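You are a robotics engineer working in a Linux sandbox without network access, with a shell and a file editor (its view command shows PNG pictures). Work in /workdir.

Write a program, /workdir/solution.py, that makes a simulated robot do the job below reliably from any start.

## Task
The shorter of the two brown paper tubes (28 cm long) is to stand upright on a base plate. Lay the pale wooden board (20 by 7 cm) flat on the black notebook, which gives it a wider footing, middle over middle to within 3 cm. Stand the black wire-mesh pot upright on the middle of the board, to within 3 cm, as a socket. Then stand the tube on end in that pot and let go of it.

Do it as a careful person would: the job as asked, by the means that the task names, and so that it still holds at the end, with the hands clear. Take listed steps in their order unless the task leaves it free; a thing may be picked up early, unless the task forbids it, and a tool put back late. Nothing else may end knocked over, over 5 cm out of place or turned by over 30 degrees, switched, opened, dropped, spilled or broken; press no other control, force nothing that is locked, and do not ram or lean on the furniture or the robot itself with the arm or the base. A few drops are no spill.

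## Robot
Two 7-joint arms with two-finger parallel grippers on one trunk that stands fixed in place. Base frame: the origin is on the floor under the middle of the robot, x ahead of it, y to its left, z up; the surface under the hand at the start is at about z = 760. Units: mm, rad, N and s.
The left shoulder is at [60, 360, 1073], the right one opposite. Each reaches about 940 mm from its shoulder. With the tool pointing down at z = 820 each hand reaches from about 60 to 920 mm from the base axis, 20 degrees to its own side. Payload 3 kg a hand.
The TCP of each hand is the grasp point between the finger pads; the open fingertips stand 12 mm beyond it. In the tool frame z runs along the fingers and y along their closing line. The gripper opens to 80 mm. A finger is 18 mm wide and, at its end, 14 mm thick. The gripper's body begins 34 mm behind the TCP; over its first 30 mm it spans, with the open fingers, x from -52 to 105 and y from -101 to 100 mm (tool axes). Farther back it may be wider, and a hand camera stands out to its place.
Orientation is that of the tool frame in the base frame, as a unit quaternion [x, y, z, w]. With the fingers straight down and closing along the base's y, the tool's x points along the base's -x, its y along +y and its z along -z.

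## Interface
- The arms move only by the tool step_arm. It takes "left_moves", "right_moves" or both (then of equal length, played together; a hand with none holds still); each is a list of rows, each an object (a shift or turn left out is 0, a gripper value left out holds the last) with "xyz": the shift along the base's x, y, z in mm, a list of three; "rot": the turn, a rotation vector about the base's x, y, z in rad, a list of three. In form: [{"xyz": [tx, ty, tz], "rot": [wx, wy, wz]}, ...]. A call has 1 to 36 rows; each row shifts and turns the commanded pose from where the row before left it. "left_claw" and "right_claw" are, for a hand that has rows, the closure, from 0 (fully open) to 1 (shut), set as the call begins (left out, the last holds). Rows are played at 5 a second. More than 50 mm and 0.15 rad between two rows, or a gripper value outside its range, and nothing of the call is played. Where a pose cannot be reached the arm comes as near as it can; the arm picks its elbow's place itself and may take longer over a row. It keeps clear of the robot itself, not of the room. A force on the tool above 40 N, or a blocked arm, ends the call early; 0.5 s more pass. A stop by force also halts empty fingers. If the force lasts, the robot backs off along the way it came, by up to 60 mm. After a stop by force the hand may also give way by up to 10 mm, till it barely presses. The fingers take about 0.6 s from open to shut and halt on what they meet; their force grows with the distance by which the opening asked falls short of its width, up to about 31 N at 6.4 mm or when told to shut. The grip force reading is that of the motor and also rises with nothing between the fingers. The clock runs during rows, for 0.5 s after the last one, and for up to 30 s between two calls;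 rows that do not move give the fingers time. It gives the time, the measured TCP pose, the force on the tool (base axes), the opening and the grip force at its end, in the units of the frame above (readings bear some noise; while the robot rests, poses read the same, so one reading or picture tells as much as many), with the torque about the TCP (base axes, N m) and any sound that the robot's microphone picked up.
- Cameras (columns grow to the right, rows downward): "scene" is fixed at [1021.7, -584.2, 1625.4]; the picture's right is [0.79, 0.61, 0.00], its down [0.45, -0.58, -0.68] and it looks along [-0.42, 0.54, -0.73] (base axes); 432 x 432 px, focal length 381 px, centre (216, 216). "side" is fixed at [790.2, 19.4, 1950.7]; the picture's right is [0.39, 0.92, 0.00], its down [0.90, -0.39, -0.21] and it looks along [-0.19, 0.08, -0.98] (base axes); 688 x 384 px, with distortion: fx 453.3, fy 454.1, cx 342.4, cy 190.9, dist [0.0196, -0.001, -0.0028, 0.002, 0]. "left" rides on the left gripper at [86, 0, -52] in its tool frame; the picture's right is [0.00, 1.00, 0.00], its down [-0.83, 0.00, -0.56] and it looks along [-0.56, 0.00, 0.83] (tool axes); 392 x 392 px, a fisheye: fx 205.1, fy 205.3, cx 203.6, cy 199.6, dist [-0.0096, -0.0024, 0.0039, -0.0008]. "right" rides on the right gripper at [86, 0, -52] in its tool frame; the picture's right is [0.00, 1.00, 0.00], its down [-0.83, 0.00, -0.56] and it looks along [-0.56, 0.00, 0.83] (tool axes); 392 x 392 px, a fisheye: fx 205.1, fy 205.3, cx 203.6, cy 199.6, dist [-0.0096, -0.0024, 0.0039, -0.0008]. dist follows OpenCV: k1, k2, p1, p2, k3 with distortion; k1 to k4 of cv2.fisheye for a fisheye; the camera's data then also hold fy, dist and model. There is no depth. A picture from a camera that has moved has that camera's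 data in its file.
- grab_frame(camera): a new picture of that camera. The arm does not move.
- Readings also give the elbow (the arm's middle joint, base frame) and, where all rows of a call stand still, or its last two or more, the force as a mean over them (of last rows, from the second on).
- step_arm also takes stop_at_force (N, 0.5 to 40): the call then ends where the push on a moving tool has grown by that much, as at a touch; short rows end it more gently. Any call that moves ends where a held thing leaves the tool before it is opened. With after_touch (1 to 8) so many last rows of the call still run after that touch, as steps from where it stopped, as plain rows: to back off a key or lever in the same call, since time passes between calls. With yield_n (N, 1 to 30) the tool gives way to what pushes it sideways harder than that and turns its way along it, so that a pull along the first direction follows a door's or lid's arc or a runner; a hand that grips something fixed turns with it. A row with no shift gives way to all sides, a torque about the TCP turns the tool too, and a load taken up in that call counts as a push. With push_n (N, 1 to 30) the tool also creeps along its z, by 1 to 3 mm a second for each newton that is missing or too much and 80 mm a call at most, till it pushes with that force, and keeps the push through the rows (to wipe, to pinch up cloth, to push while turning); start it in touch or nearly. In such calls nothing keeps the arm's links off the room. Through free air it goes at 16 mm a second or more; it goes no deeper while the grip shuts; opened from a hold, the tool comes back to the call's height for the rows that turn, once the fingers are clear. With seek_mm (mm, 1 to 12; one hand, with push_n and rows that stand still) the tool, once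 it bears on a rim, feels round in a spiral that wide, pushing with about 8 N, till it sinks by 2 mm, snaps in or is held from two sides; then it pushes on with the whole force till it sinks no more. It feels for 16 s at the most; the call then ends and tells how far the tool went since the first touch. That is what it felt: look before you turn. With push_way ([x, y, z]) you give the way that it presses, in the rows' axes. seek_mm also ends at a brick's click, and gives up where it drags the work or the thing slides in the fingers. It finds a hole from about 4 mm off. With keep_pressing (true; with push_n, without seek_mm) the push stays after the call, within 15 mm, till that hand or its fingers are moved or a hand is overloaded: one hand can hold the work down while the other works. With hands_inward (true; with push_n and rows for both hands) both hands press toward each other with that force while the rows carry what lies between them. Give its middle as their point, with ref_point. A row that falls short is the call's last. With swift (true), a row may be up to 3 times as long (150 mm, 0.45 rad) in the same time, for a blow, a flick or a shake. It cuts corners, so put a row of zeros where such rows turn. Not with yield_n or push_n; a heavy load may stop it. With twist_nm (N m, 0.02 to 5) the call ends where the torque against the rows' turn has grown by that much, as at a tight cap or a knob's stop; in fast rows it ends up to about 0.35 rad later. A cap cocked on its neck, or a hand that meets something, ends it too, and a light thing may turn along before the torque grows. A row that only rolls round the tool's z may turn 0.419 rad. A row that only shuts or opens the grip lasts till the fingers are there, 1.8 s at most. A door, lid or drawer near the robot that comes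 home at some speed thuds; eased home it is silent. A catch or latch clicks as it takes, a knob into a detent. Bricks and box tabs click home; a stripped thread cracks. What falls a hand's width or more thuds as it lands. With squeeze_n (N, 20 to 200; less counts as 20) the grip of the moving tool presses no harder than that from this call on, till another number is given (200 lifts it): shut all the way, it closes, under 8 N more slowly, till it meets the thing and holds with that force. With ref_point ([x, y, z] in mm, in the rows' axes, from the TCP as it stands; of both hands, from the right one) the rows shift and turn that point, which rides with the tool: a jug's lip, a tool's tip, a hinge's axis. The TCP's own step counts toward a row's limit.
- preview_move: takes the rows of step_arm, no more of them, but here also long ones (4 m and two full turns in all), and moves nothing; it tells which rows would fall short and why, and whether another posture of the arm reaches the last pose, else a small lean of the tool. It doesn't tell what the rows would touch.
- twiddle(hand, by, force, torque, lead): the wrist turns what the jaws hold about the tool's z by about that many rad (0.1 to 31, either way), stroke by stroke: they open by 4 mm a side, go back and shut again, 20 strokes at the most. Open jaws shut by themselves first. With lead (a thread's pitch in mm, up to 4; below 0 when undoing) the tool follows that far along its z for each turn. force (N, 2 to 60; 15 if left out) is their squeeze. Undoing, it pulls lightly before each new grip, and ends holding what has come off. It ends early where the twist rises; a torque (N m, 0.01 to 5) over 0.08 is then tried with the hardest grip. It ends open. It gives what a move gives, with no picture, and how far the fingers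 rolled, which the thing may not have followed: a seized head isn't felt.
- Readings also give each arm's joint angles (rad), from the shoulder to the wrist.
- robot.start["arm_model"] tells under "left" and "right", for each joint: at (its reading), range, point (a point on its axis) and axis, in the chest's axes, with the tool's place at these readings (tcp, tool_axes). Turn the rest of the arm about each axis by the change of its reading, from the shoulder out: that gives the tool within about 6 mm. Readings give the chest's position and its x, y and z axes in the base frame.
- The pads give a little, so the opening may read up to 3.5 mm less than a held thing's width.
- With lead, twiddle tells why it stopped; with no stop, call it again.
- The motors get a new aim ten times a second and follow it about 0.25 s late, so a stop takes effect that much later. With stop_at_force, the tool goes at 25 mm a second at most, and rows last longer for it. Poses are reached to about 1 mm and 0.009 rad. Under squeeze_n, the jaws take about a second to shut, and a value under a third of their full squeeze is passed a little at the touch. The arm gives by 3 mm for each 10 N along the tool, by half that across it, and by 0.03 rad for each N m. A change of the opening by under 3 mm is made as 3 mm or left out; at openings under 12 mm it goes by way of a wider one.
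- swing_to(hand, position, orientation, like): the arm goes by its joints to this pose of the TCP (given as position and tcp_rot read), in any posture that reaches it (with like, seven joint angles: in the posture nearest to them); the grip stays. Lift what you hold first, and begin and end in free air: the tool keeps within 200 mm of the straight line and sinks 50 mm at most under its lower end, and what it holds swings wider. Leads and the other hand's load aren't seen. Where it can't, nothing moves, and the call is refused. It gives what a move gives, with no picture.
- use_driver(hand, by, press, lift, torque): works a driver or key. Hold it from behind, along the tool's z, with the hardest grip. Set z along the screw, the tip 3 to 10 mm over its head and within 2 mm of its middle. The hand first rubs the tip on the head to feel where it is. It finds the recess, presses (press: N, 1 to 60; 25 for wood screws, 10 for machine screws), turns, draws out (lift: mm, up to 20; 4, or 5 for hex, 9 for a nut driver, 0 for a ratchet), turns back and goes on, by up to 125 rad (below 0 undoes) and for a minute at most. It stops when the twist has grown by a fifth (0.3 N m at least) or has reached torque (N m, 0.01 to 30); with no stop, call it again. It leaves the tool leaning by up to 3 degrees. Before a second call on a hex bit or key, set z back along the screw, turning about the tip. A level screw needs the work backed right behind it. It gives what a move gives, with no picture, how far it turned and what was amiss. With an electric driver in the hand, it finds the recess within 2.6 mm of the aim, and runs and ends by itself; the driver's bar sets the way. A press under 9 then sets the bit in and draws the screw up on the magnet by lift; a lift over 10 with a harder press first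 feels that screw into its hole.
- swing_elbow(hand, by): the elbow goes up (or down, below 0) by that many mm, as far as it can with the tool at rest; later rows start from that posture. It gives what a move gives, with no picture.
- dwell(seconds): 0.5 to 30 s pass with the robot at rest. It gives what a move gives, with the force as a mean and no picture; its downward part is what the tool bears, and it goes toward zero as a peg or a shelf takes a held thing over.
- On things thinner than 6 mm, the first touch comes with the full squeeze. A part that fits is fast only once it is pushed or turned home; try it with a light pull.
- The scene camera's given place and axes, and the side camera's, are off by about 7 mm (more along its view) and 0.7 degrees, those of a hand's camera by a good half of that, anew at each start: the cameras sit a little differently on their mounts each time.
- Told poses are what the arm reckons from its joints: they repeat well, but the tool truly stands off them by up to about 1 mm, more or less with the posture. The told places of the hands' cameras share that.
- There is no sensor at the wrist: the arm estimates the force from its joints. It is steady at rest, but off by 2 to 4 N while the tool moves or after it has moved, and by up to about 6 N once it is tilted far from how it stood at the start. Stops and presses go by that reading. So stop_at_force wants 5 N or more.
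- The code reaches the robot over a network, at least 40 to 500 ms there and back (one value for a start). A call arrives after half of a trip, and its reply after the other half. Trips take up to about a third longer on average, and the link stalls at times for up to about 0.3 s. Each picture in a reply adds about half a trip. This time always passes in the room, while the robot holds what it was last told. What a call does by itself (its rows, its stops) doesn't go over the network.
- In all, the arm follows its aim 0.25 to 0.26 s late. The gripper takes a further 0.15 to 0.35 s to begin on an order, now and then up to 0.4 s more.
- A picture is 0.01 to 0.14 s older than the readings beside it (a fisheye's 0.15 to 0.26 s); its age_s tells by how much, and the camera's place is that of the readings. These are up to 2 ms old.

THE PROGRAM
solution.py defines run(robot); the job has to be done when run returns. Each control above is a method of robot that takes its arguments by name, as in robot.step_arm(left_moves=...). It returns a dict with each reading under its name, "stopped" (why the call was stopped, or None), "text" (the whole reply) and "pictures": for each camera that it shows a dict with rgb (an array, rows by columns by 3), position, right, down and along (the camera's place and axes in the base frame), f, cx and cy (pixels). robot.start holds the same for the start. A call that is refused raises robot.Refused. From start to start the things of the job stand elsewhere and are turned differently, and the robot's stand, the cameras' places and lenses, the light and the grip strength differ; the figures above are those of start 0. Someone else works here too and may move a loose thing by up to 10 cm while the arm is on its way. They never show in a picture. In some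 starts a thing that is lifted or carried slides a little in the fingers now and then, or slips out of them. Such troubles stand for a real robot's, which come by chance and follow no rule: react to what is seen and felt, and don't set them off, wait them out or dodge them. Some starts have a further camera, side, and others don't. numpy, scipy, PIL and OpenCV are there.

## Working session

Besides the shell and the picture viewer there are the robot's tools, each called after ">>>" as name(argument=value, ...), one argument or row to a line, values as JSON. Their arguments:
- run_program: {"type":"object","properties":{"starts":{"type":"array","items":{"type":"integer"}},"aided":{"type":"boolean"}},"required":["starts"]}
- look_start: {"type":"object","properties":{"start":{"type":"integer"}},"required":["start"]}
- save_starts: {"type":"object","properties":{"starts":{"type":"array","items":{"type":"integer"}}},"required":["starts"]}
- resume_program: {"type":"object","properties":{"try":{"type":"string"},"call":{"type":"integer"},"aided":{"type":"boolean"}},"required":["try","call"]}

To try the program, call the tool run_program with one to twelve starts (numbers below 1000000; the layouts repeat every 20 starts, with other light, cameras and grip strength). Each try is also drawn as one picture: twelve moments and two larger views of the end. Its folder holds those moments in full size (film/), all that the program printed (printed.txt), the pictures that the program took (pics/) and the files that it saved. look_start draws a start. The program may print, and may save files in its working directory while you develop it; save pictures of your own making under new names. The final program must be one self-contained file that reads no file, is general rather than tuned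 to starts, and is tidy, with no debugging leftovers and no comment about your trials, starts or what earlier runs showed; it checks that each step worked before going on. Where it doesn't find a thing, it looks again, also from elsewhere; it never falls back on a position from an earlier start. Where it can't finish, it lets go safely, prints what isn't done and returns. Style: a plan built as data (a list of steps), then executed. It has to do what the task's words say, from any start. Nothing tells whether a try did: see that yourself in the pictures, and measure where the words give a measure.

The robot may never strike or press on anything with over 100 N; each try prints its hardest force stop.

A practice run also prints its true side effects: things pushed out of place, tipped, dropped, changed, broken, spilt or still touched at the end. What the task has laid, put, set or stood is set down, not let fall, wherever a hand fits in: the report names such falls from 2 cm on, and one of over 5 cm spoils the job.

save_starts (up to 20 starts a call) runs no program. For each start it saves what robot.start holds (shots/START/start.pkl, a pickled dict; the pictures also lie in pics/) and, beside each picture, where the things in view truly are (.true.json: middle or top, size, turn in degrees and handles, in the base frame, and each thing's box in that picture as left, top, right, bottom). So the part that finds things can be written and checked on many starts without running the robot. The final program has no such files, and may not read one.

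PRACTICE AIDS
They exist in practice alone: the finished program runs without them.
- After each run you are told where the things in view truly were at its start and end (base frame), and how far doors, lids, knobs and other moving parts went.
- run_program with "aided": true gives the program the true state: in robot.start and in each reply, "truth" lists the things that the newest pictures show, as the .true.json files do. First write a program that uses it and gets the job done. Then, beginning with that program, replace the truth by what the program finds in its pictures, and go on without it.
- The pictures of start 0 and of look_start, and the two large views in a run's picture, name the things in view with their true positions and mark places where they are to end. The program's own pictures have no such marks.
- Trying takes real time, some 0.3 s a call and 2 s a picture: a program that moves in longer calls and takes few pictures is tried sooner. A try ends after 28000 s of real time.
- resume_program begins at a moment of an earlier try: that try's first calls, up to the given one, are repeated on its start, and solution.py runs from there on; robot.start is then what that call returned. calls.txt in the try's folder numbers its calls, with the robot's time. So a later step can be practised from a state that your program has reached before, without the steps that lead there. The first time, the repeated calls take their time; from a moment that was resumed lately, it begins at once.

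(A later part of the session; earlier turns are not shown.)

View /workdir/view/scene0.png

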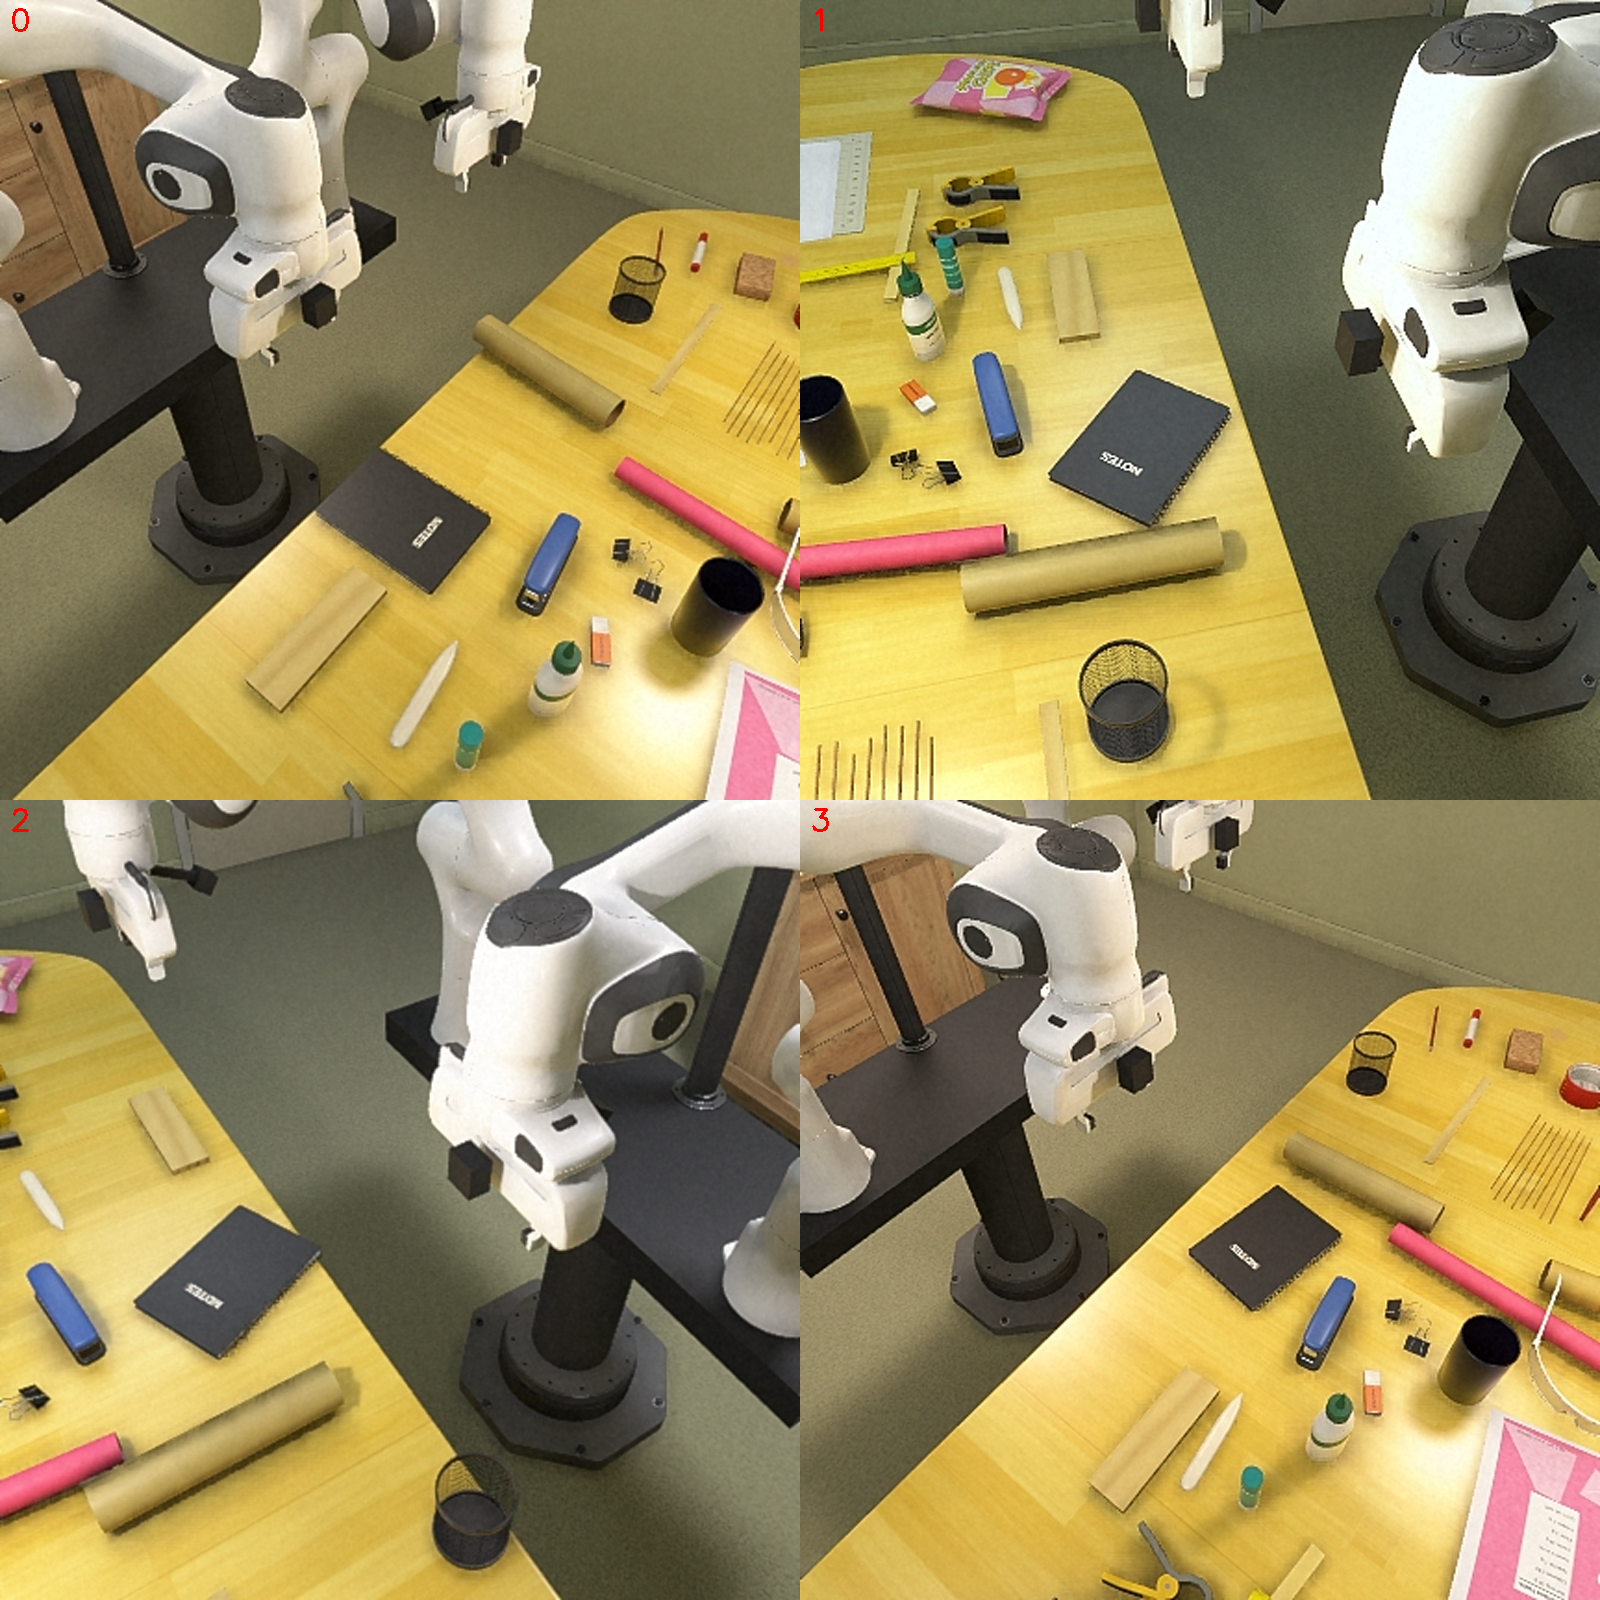

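View /workdir/view/scene4.png

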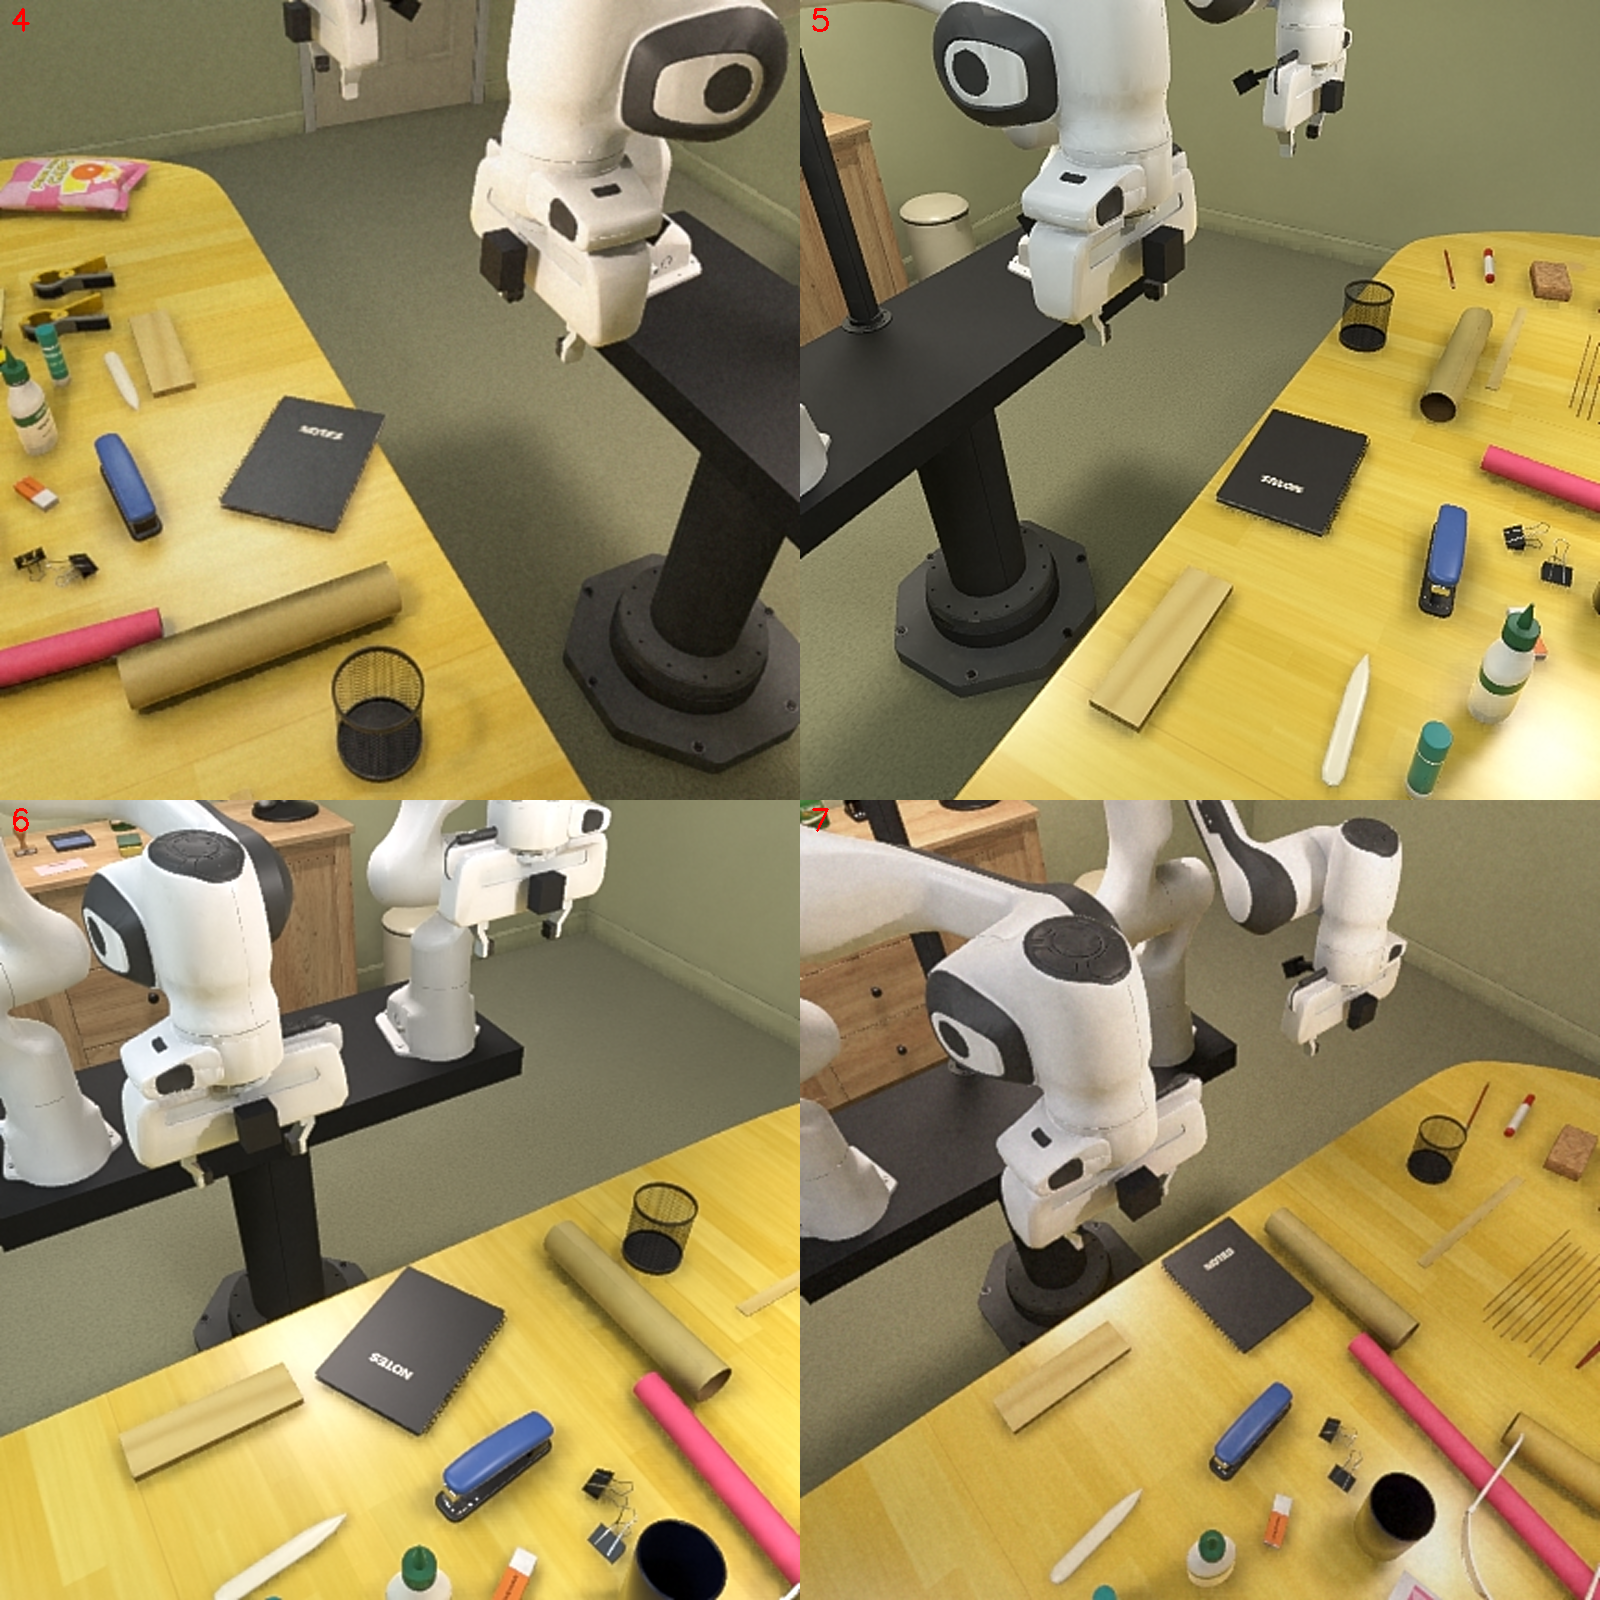

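View /workdir/view/scene12.png

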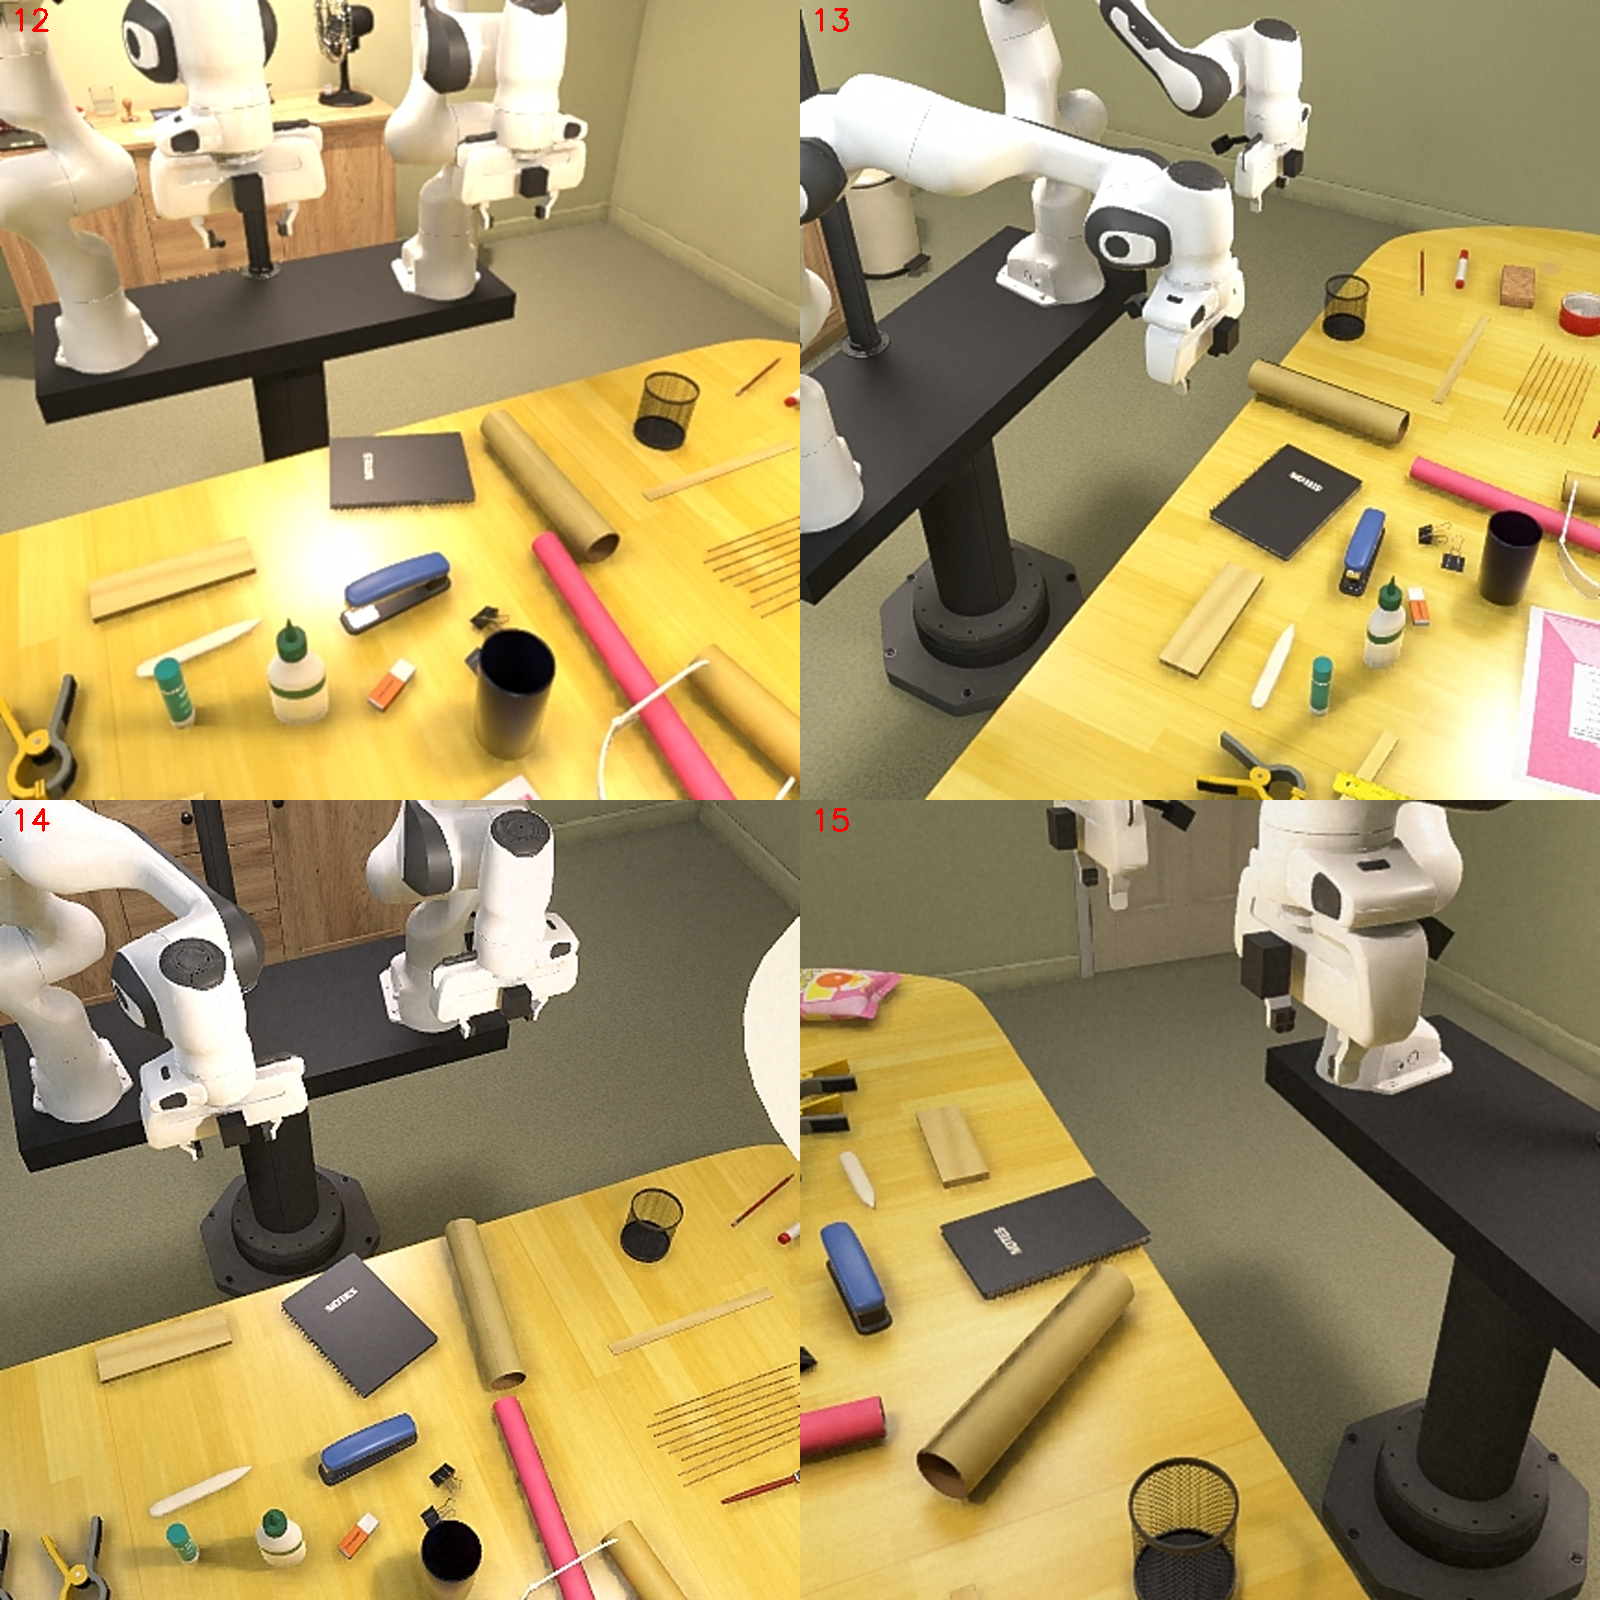

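```bash
cd /workdir && python3 - <<'E'
import pickle, cv2, numpy as np
ims=[]
for s in [1,5,8,12]:
    st=pickle.load(open(f'/workdir/shots/{s}/start.pkl','rb'))['pictures']
    row=[cv2.resize(st[c]['rgb'][:,:,::-1],(440,440),interpolation=cv2.INTER_CUBIC) for c in ['right','left']]
    sd=st['side']['rgb'][:,:,::-1]
    row.append(cv2.resize(sd,(788,440),interpolation=cv2.INTER_CUBIC))
    ims.append(np.hstack(row))
cv2.imwrite('/workdir/view/a.png',np.vstack(ims))
for s in range(20):
    st=pickle.load(open(f'/workdir/shots/{s}/start.pkl','rb'))['pictures']
    print(s,st['side']['position'],st['side']['along'],st['side']['f'],st['side']['rgb'].shape,st['scene']['f'],st['scene'].get('dist'),st['left']['f'],st['left']['cx'],st['left']['dist'])
E
```

```text
0 [ 790.2   19.4 1950.7] [-0.1894  0.0812 -0.9785] 453.3 (384, 688, 3) 380.6 None 205.1 203.6 [-0.0096 -0.0024  0.0039 -0.0008]
1 [ 790.  -399.7 2164.8] [-0.0959  0.2989 -0.9494] 450.4 (384, 688, 3) 447.6 None 205.1 203.6 [-0.0096 -0.0024  0.0039 -0.0008]
2 [ 981.7   59.5 1870.5] [-0.3314 -0.0069 -0.9435] 497.4 (384, 688, 3) 443.4 None 205.1 203.6 [-0.0096 -0.0024  0.0039 -0.0008]
3 [ 828.  -108.  1949.7] [-0.1644  0.1456 -0.9756] 316.6 (384, 688, 3) 359.9 None 205.1 203.6 [-0.0096 -0.0024  0.0039 -0.0008]
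4 [1079.5  191.8 2179.1] [-0.3141 -0.1876 -0.9307] 510.7 (384, 688, 3) 450.1 None 205.1 203.6 [-0.0096 -0.0024  0.0039 -0.0008]
5 [ 840.6 -270.4 1864. ] [-0.246   0.267  -0.9318] 340.2 (384, 688, 3) 400.1 None 205.1 203.6 [-0.0096 -0.0024  0.0039 -0.0008]
6 [ 904.5   42.9 1823.6] [-0.2375 -0.0294 -0.9709] 508.1 (384, 688, 3) 432.9 None 205.1 203.6 [-0.0096 -0.0024  0.0039 -0.0008]
7 [ 643.6  438.7 1854. ] [-0.0843 -0.3065 -0.9481] 318.0 (384, 688, 3) 360.5 None 205.1 203.6 [-0.0096 -0.0024  0.0039 -0.0008]
8 [ 958.  -119.7 2209.9] [-0.2797  0.1303 -0.9512] 510.7 (384, 688, 3) 401.7 None 205.1 203.6 [-0.0096 -0.0024  0.0039 -0.0008]
9 [ 729.1 -122.6 1843. ] [-0.0335  0.2158 -0.9759] 338.1 (384, 688, 3) 593.5 None 205.1 203.6 [-0.0096 -0.0024  0.0039 -0.0008]
10 [ 411.3  240.2 2193.4] [ 0.1082 -0.1556 -0.9819] 510.7 (384, 688, 3) 440.5 None 205.1 203.6 [-0.0096 -0.0024  0.0039 -0.0008]
11 [ 928.1  -60.6 1950.2] [-0.247   0.0864 -0.9652] 478.6 (384, 688, 3) 362.4 None 205.1 203.6 [-0.0096 -0.0024  0.0039 -0.0008]
12 [ 794.6   40.7 2271.6] [-0.1354  0.0182 -0.9906] 510.7 (384, 688, 3) 384.4 None 205.1 203.6 [-0.0096 -0.0024  0.0039 -0.0008]
13 [ 615.3  -84.6 1927.3] [ 0.0652  0.1418 -0.9877] 315.2 (384, 688, 3) 593.5 None 205.1 203.6 [-0.0096 -0.0024  0.0039 -0.0008]
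14 [ 845.8  400.5 1853.9] [-0.2751 -0.285  -0.9182] 360.1 (384, 688, 3) 492.5 None 205.1 203.6 [-0.0096 -0.0024  0.0039 -0.0008]
15 [ 708.9  279.1 1877.9] [-0.1289 -0.2064 -0.9699] 393.2 (384, 688, 3) 502.0 None 205.1 203.6 [-0.0096 -0.0024  0.0039 -0.0008]
16 [ 878.7  154.2 1832.6] [-0.3393 -0.0924 -0.9361] 392.8 (384, 688, 3) 371.3 None 205.1 203.6 [-0.0096 -0.0024  0.0039 -0.0008]
17 [ 682.3 -163.2 2216.1] [-0.0917  0.1104 -0.9896] 510.7 (384, 688, 3) 495.8 None 205.1 203.6 [-0.0096 -0.0024  0.0039 -0.0008]
18 [ 811.4  307.2 1855.9] [-0.1861 -0.2264 -0.9561] 392.3 (384, 688, 3) 419.0 None 205.1 203.6 [-0.0096 -0.0024  0.0039 -0.0008]
19 [ 919.8   12.3 1887. ] [-0.3303  0.0504 -0.9425] 504.6 (384, 688, 3) 397.5 None 205.1 203.6 [-0.0096 -0.0024  0.0039 -0.0008]
```

View /workdir/view/a.png

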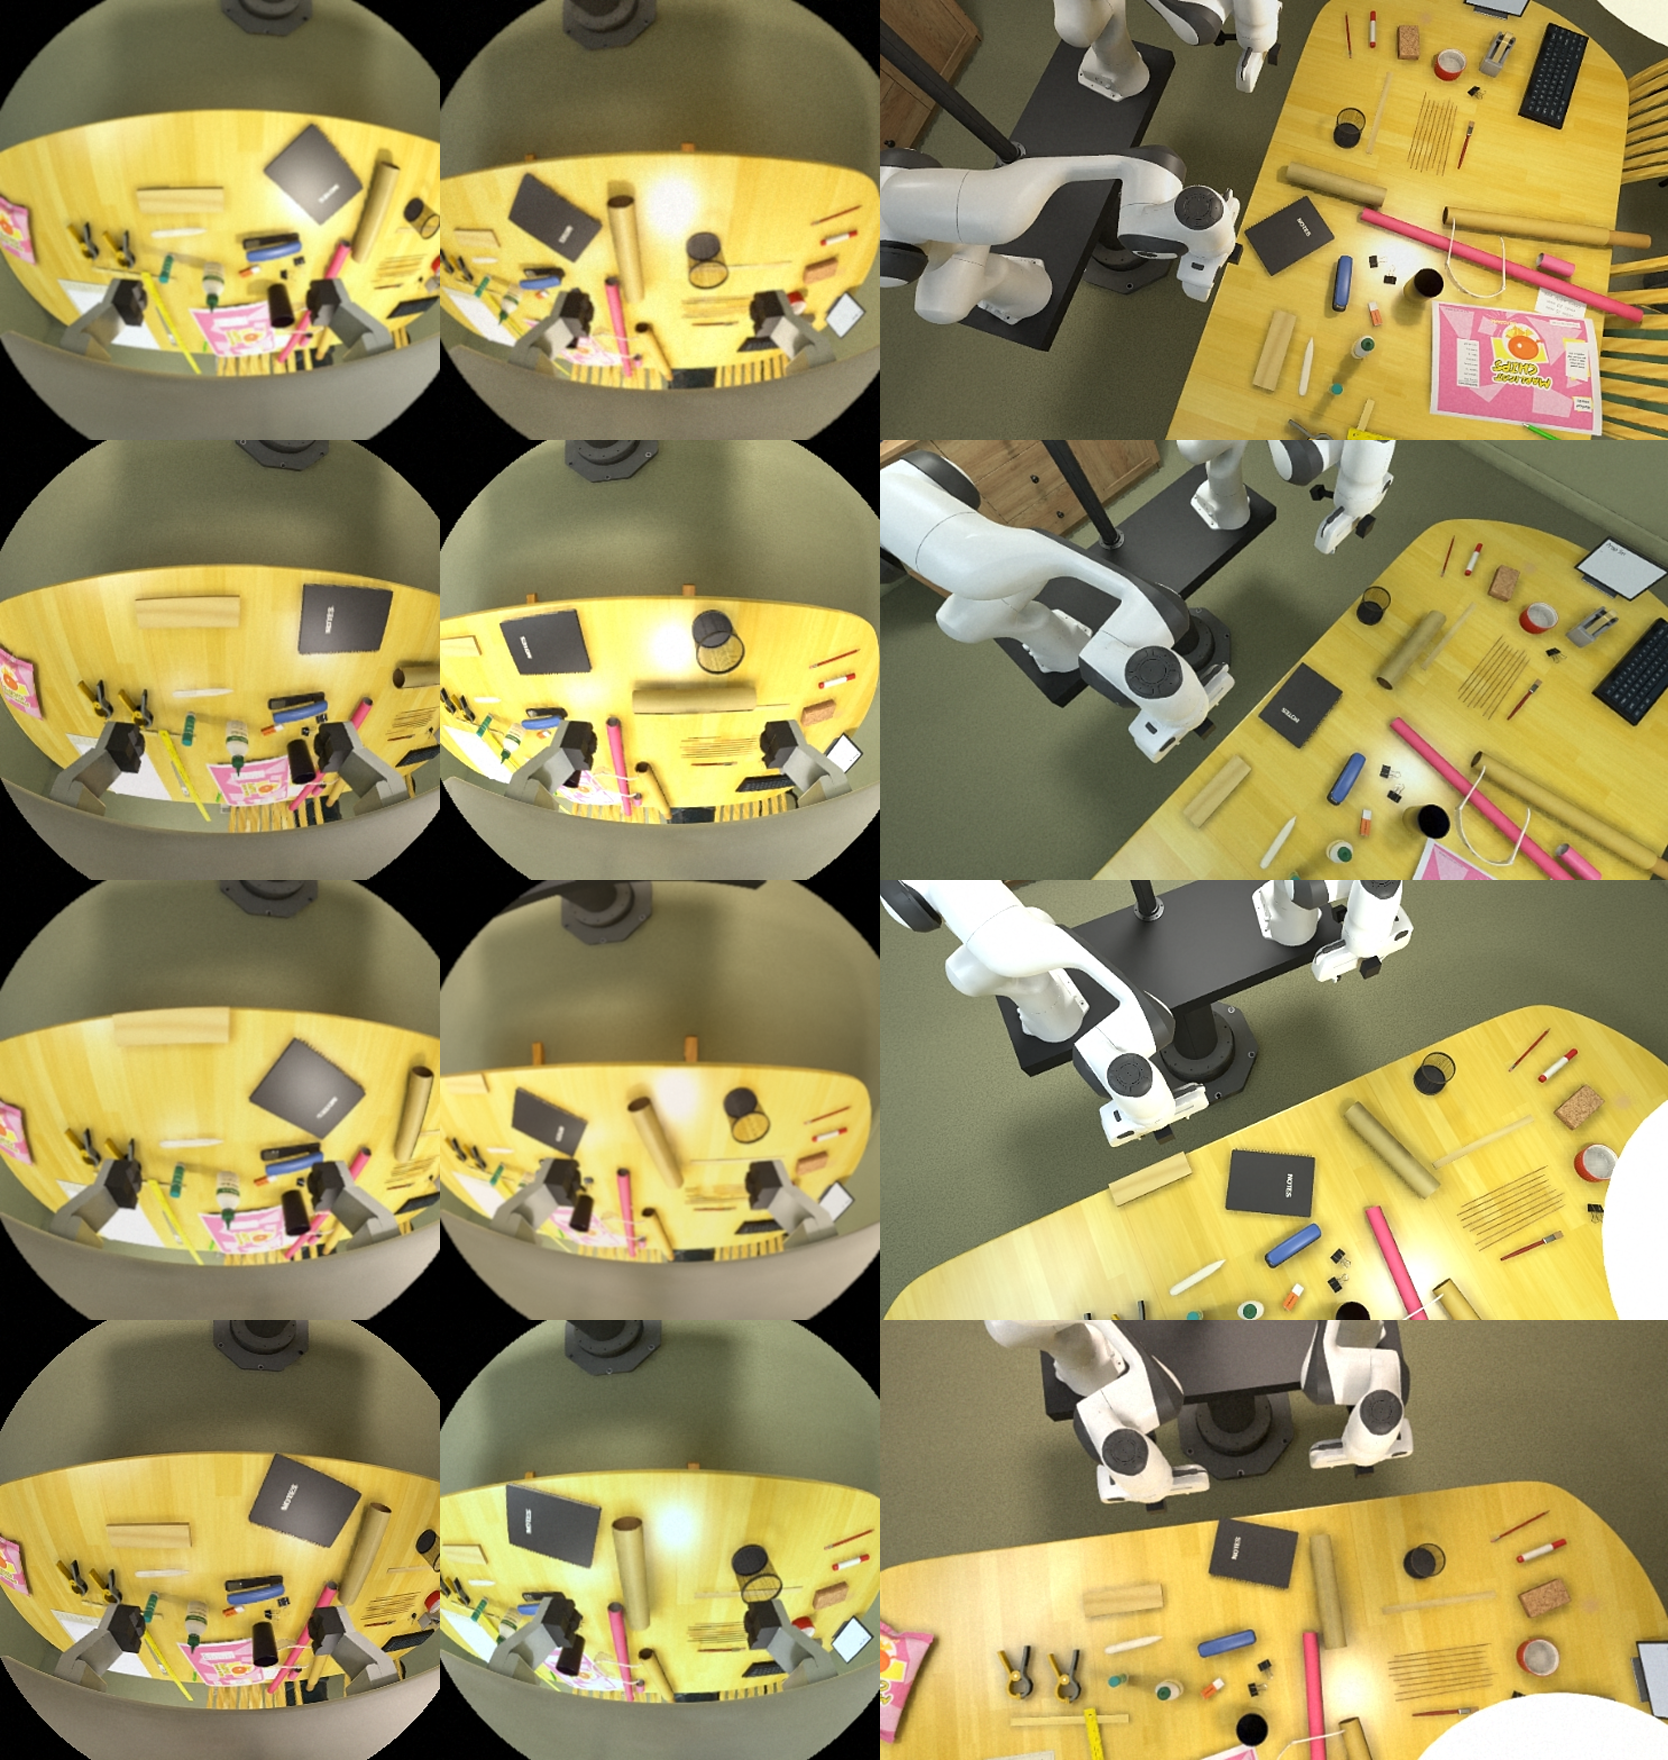

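```bash
cd /workdir && cat > solution.py <<'E'
import numpy as np, time, os, sys
def run(robot):
    print(os.getcwd(), sys.version, [a for a in dir(robot) if not a.startswith('_')])
    print(robot.start.keys())
    print(robot.start.get('truth'))
    t=time.time()
    r=robot.step_arm(left_moves=[{"xyz":[30,0,-30]}]*3)
    print(time.time()-t, r.keys(), list(r['pictures']), r['text'])
    print([t['name'] for t in r.get('truth',[])])
    t=time.time()
    r=robot.step_arm(left_moves=[{"xyz":[10,0,0]}]*3,right_moves=[{"rot":[0,0,0.1]}]*3,left_claw=0.5)
    print(time.time()-t, r.keys(), list(r['pictures']), r['text'])
    t=time.time()
    r=robot.grab_frame(camera='left')
    print(time.time()-t, r.keys(), list(r['pictures']), r['text'])
    t=time.time()
    r=robot.preview_move(left_moves=[{"xyz":[100,-250,-30],"rot":[0,-1.57,0]},{"xyz":[500,0,0]}])
    print(time.time()-t, r.keys(), r['text'])
    r=robot.preview_move(left_moves=[{"xyz":[100,-250,-30],"rot":[0,-1,0]}])
    print(time.time()-t, r.keys(), r['text'])
    t=time.time()
    r=robot.dwell(seconds=0.5)
    print(time.time()-t, r.keys(), r['text'])
    r=robot.swing_to(hand='left',position=[600,300,1000],orientation=[0,1,0,0])
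    print(time.time()-t, r.keys(), r['text'])
    try:
        r=robot.grab_frame(camera='foo')
    except robot.Refused as e: print('refused',e)
    t=time.process_time()
    a=np.random.rand(1000,1000); 
    for i in range(5): a@a
    print(time.process_time()-t, os.cpu_count())
    r=robot.dwell(seconds=0.5); print(r['time'])
E
```

```text
(no output)
```

>>> run_program(
  starts=[0],
  aided=true,
)

```text
start 0: the program ran to its end; ended at 7 s after 9 calls; force stops 0; side effects: none; picture: runs/002_start0/film.png
truly, at the start (base frame, mm): scrap board middle [705.0, -344.0, 766.0], turned 90.0 degrees; notebook middle [678.0, -135.0, 766.0], turned -90.0 degrees; pen pot middle [728.0, 498.0, 809.0], turned 172.0 degrees; short kraft paper roll middle [693.0, 234.0, 788.0], turned 172.0 degrees; stapler arm middle [885.0, -78.0, 801.0], turned to -0.0 degrees (shut 0.0, open 9.0)
truly, at the end (base frame, mm): scrap board middle [705.0, -344.0, 766.0], turned 90.0 degrees; notebook middle [678.0, -135.0, 766.0], turned -90.0 degrees; pen pot middle [728.0, 498.0, 809.0], turned 172.0 degrees; short kraft paper roll middle [693.0, 234.0, 788.0], turned 172.0 degrees; spare slat middle [855.0, 470.0, 762.0], turned 91.0 degrees; stapler arm middle [885.0, -78.0, 801.0], turned to -0.0 degrees (shut 0.0, open 9.0)
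truly, parts that move: stapler arm turns from 0 (shut) to 9 (open) degrees: -0 at the start, -0 to -0 on the way, -0 at the end
 in reach', 'truth', 'pictures']) every row is in reach
1.3284783363342285 dict_keys(['stopped', 'text', 'time', 'left_position', 'left_tcp_rot', 'left_contact_force', 'left_mean force', 'left_wrist_torque', 'left_opening', 'left_finger_force', 'left_joint angles', 'left_elbow', 'right_position', 'right_tcp_rot', 'right_contact_force', 'right_mean force', 'right_wrist_torque', 'right_opening', 'right_finger_force', 'right_joint angles', 'right_elbow', 'chest position', 'chest axes', 'truth', 'pictures']) time: 4.2
left_position: [643.5, 244.1, 1002.0]
left_tcp_rot: [0.0, 1.0, 0.0, -0.002]
left_contact_force: [0.7, 0.0, -0.1]
left_mean force: [0.64, -0.14, 0.02]
left_wrist_torque: [-0.04, 0.07, -0.03]
left_opening: 40.0
left_finger_force: 0.1
left_joint angles: [0.113, 0.211, 0.086, 1.979, -0.023, 0.955, 0.211]
left_elbow: [205.1, 336.1, 1364.8]
right_position: [547.2, -175.1, 1072.1]
right_tcp_rot: [-0.15, 0.989, 0.0, 0.0]
right_contact_force: [0.1, -2.1, 0.5]
right_mean force: [0.01, -2.09, 0.48]
right_wrist_torque: [0.15, 0.1, -0.14]
right_opening: 80.0
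right_finger_force: 0.0
right_joint angles: [0.283, -0.079, 0.079, 2.157, 0.007, 1.061, 0.058]
right_elbow: [112.9, -338.0, 1394.0]
chest position: [-0.0, -0.1, 1072.9]
chest axes: [[1.0, 0.0, 0.0], [0.0, 1.0, 0.0], [0.0, 0.0, 1.0]]
3.0484302043914795 dict_keys(['stopped', 'text', 'time', 'left_position', 'left_tcp_rot', 'left_contact_force', 'left_wrist_torque', 'left_opening', 'left_finger_force', 'left_joint angles', 'left_elbow', 'right_position', 'right_tcp_rot', 'right_contact_force', 'right_wrist_torque', 'right_opening', 'right_finger_force', 'right_joint angles', 'right_elbow', 'chest position', 'chest axes', 'truth', 'pictures']) time: 5.4
left_position: [600.0, 300.1, 999.9]
left_tcp_rot: [-0.001, 1.0, -0.001, -0.001]
left_contact_force: [1.1, -2.0, -0.3]
left_wrist_torque: [0.43, -0.07, 0.0]
left_opening: 40.0
left_finger_force: 0.1
left_joint angles: [0.059, 0.07, 0.052, 2.176, -0.003, 0.897, 0.113]
left_elbow: [164.0, 349.9, 1382.0]
right_position: [547.2, -174.9, 1072.1]
right_tcp_rot: [-0.15, 0.989, 0.0, 0.0]
right_contact_force: [0.8, -1.6, 0.9]
right_wrist_torque: [0.09, 0.15, -0.14]
right_opening: 80.0
right_finger_force: 0.1
right_joint angles: [0.283, -0.077, 0.079, 2.157, 0.007, 1.061, 0.058]
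right_elbow: [112.9, -338.0, 1394.0]
chest position: [-0.0, -0.1, 1072.9]
chest axes: [[1.0, 0.0001, 0.0], [-0.0001, 1.0, 0.0], [0.0, 0.0, 1.0]]
refused no such camera
0.17237900999999997 2
7.0
```

```bash
cd /workdir && ls -R runs | head -40; cat runs/002_start0/calls.txt; cut -c1-700 runs/002_start0/printed.txt | grep -v -E "^(right_|chest|left_(elbow|joint|wrist))" | head -70
```

```text
runs:
002_start0

runs/002_start0:
calls.txt
film
film.png
pics
printed.txt
solution.py

runs/002_start0/film:
00_0s.png
01_0s.png
02_0s.png
03_5s.png
04_5s.png
05_5s.png
06_5s.png
07_5s.png
08_5s.png
09_7s.png
10_7s.png
11_7s.png

runs/002_start0/pics:
000_left.json
000_left.png
000_right.json
000_right.png
000_scene.json
000_scene.png
000_side.json
000_side.png
003_left.json
003_left.png
1 1.2 s step_arm
2 2.5 s step_arm
3 2.6 s grab_frame
4 2.9 s preview_move
5 3.1 s preview_move
6 4.2 s dwell
7 5.4 s swing_to
8 7.0 s dwell
/workdir/runs/002_start0 3.13.15 (main, Aug  5 2026, 12:25:43) [GCC 15.3.0] ['Refused', 'start']
dict_keys(['stopped', 'text', 'time', 'left_position', 'left_tcp_rot', 'left_contact_force', 'left_wrist_torque', 'left_opening', 'left_finger_force', 'left_joint angles', 'left_elbow', 'right_position', 'right_tcp_rot', 'right_contact_force', 'right_wrist_torque', 'right_opening', 'right_finger_force', 'right_joint angles', 'right_elbow', 'chest position', 'chest axes', 'truth', 'pictures', 'arm_model'])
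[{'name': 'scrap board', 'centre': [705.0, -344.0, 766.0], 'size': [200.0, 60.0, 12.0], 'yaw': 90.0, 'tilt': 0, 'foot_top_z': [760.0, 772.0]}, {'name': 'notebook', 'centre': [678.0, -135.0, 766.0], 'size': [155.0, 210.0, 13.0], 'yaw': -90.0, 'tilt': 0, 'foot_top_z': [760.0, 773.0]}, {'name': 'pen pot', 'centre': [728.0, 498.0, 809.0], 'size': [80.0, 80.0, 98.0], 'yaw': 172.0, 'tilt': 0, 'foot_top_z': [760.0, 858.0]}, {'name': 'short kraft paper roll', 'centre': [693.0, 234.0, 788.0], 'size': [283.0, 56.0, 56.0], 'yaw': 172.0, 'tilt': 0, 'foot_top_z': [760.0, 816.0]}, {'name': 'stapler arm', 'centre': [885.0, -78.0, 801.0], 'handles': [[891.0, -119.0, 816.0]], 'moves': 'turns', 'axis': [0.99,
1.5520515441894531 dict_keys(['stopped', 'text', 'time', 'left_position', 'left_tcp_rot', 'left_contact_force', 'left_wrist_torque', 'left_opening', 'left_finger_force', 'left_joint angles', 'left_elbow', 'right_position', 'right_tcp_rot', 'right_contact_force', 'right_wrist_torque', 'right_opening', 'right_finger_force', 'right_joint angles', 'right_elbow', "left joints allow a turn about the tool's z of", 'chest position', 'chest axes', 'truth', 'pictures']) [] time: 1.2
left_position: [613.6, 244.2, 1001.5]
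left_tcp_rot: [-0.001, 1.0, 0.0, -0.002]
left_contact_force: [0.4, 1.9, -2.0]
left_opening: 80.0
left_finger_force: 0.0
left joints allow a turn about the tool's z of: [3.84, -1.745]
['scrap board', 'notebook', 'pen pot', 'short kraft paper roll', 'spare slat', 'stapler arm']
1.455930233001709 dict_keys(['stopped', 'text', 'time', 'left_position', 'left_tcp_rot', 'left_contact_force', 'left_wrist_torque', 'left_opening', 'left_finger_force', 'left_joint angles', 'left_elbow', 'right_position', 'right_tcp_rot', 'right_contact_force', 'right_wrist_torque', 'right_opening', 'right_finger_force', 'right_joint angles', 'right_elbow', "left joints allow a turn about the tool's z of", "right joints allow a turn about the tool's z of", 'chest position', 'chest axes', 'truth', 'pictures']) [] time: 2.5
left_position: [643.3, 244.3, 1001.6]
left_tcp_rot: [0.0, 1.0, 0.0, -0.002]
left_contact_force: [0.3, -0.1, 0.3]
left_opening: 40.0
left_finger_force: 0.0
left joints allow a turn about the tool's z of: [3.84, -1.92]
right joints allow a turn about the tool's z of: [1.92, -3.665]
1.2218010425567627 dict_keys(['stopped', 'text', 'taken', 'truth', 'pictures']) ['left'] taken
1.4885053634643555 dict_keys(['stopped', 'text', 'left hand would fall short', 'truth', 'pictures']) left hand would fall short: row 2 (row 2: joint 6 at its end (1 is at the shoulder); short by 424.0 mm and 0.0 rad; no clear posture reaches the last pose from here)
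1.774538278579712 dict_keys(['stopped', 'text', 'every row is in reach', 'truth', 'pictures']) every row is in reach
1.3284783363342285 dict_keys(['stopped', 'text', 'time', 'left_position', 'left_tcp_rot', 'left_contact_force', 'left_mean force', 'left_wrist_torque', 'left_opening', 'left_finger_force', 'left_joint angles', 'left_elbow', 'right_position', 'right_tcp_rot', 'right_contact_force', 'right_mean force', 'right_wrist_torque', 'right_opening', 'right_finger_force', 'right_joint angles', 'right_elbow', 'chest position', 'chest axes', 'truth', 'pictures']) time: 4.2
left_position: [643.5, 244.1, 1002.0]
left_tcp_rot: [0.0, 1.0, 0.0, -0.002]
left_contact_force: [0.7, 0.0, -0.1]
left_mean force: [0.64, -0.14, 0.02]
left_opening: 40.0
left_finger_force: 0.1
3.0484302043914795 dict_keys(['stopped', 'text', 'time', 'left_position', 'left_tcp_rot', 'left_contact_force', 'left_wrist_torque', 'left_opening', 'left_finger_force', 'left_joint angles', 'left_elbow', 'right_position', 'right_tcp_rot', 'right_contact_force', 'right_wrist_torque', 'right_opening', 'right_finger_force', 'right_joint angles', 'right_elbow', 'chest position', 'chest axes', 'truth', 'pictures']) time: 5.4
left_position: [600.0, 300.1, 999.9]
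left_tcp_rot: [-0.001, 1.0, -0.001, -0.001]
left_contact_force: [1.1, -2.0, -0.3]
left_opening: 40.0
left_finger_force: 0.1
refused no such camera
0.17237900999999997 2
7.0
```

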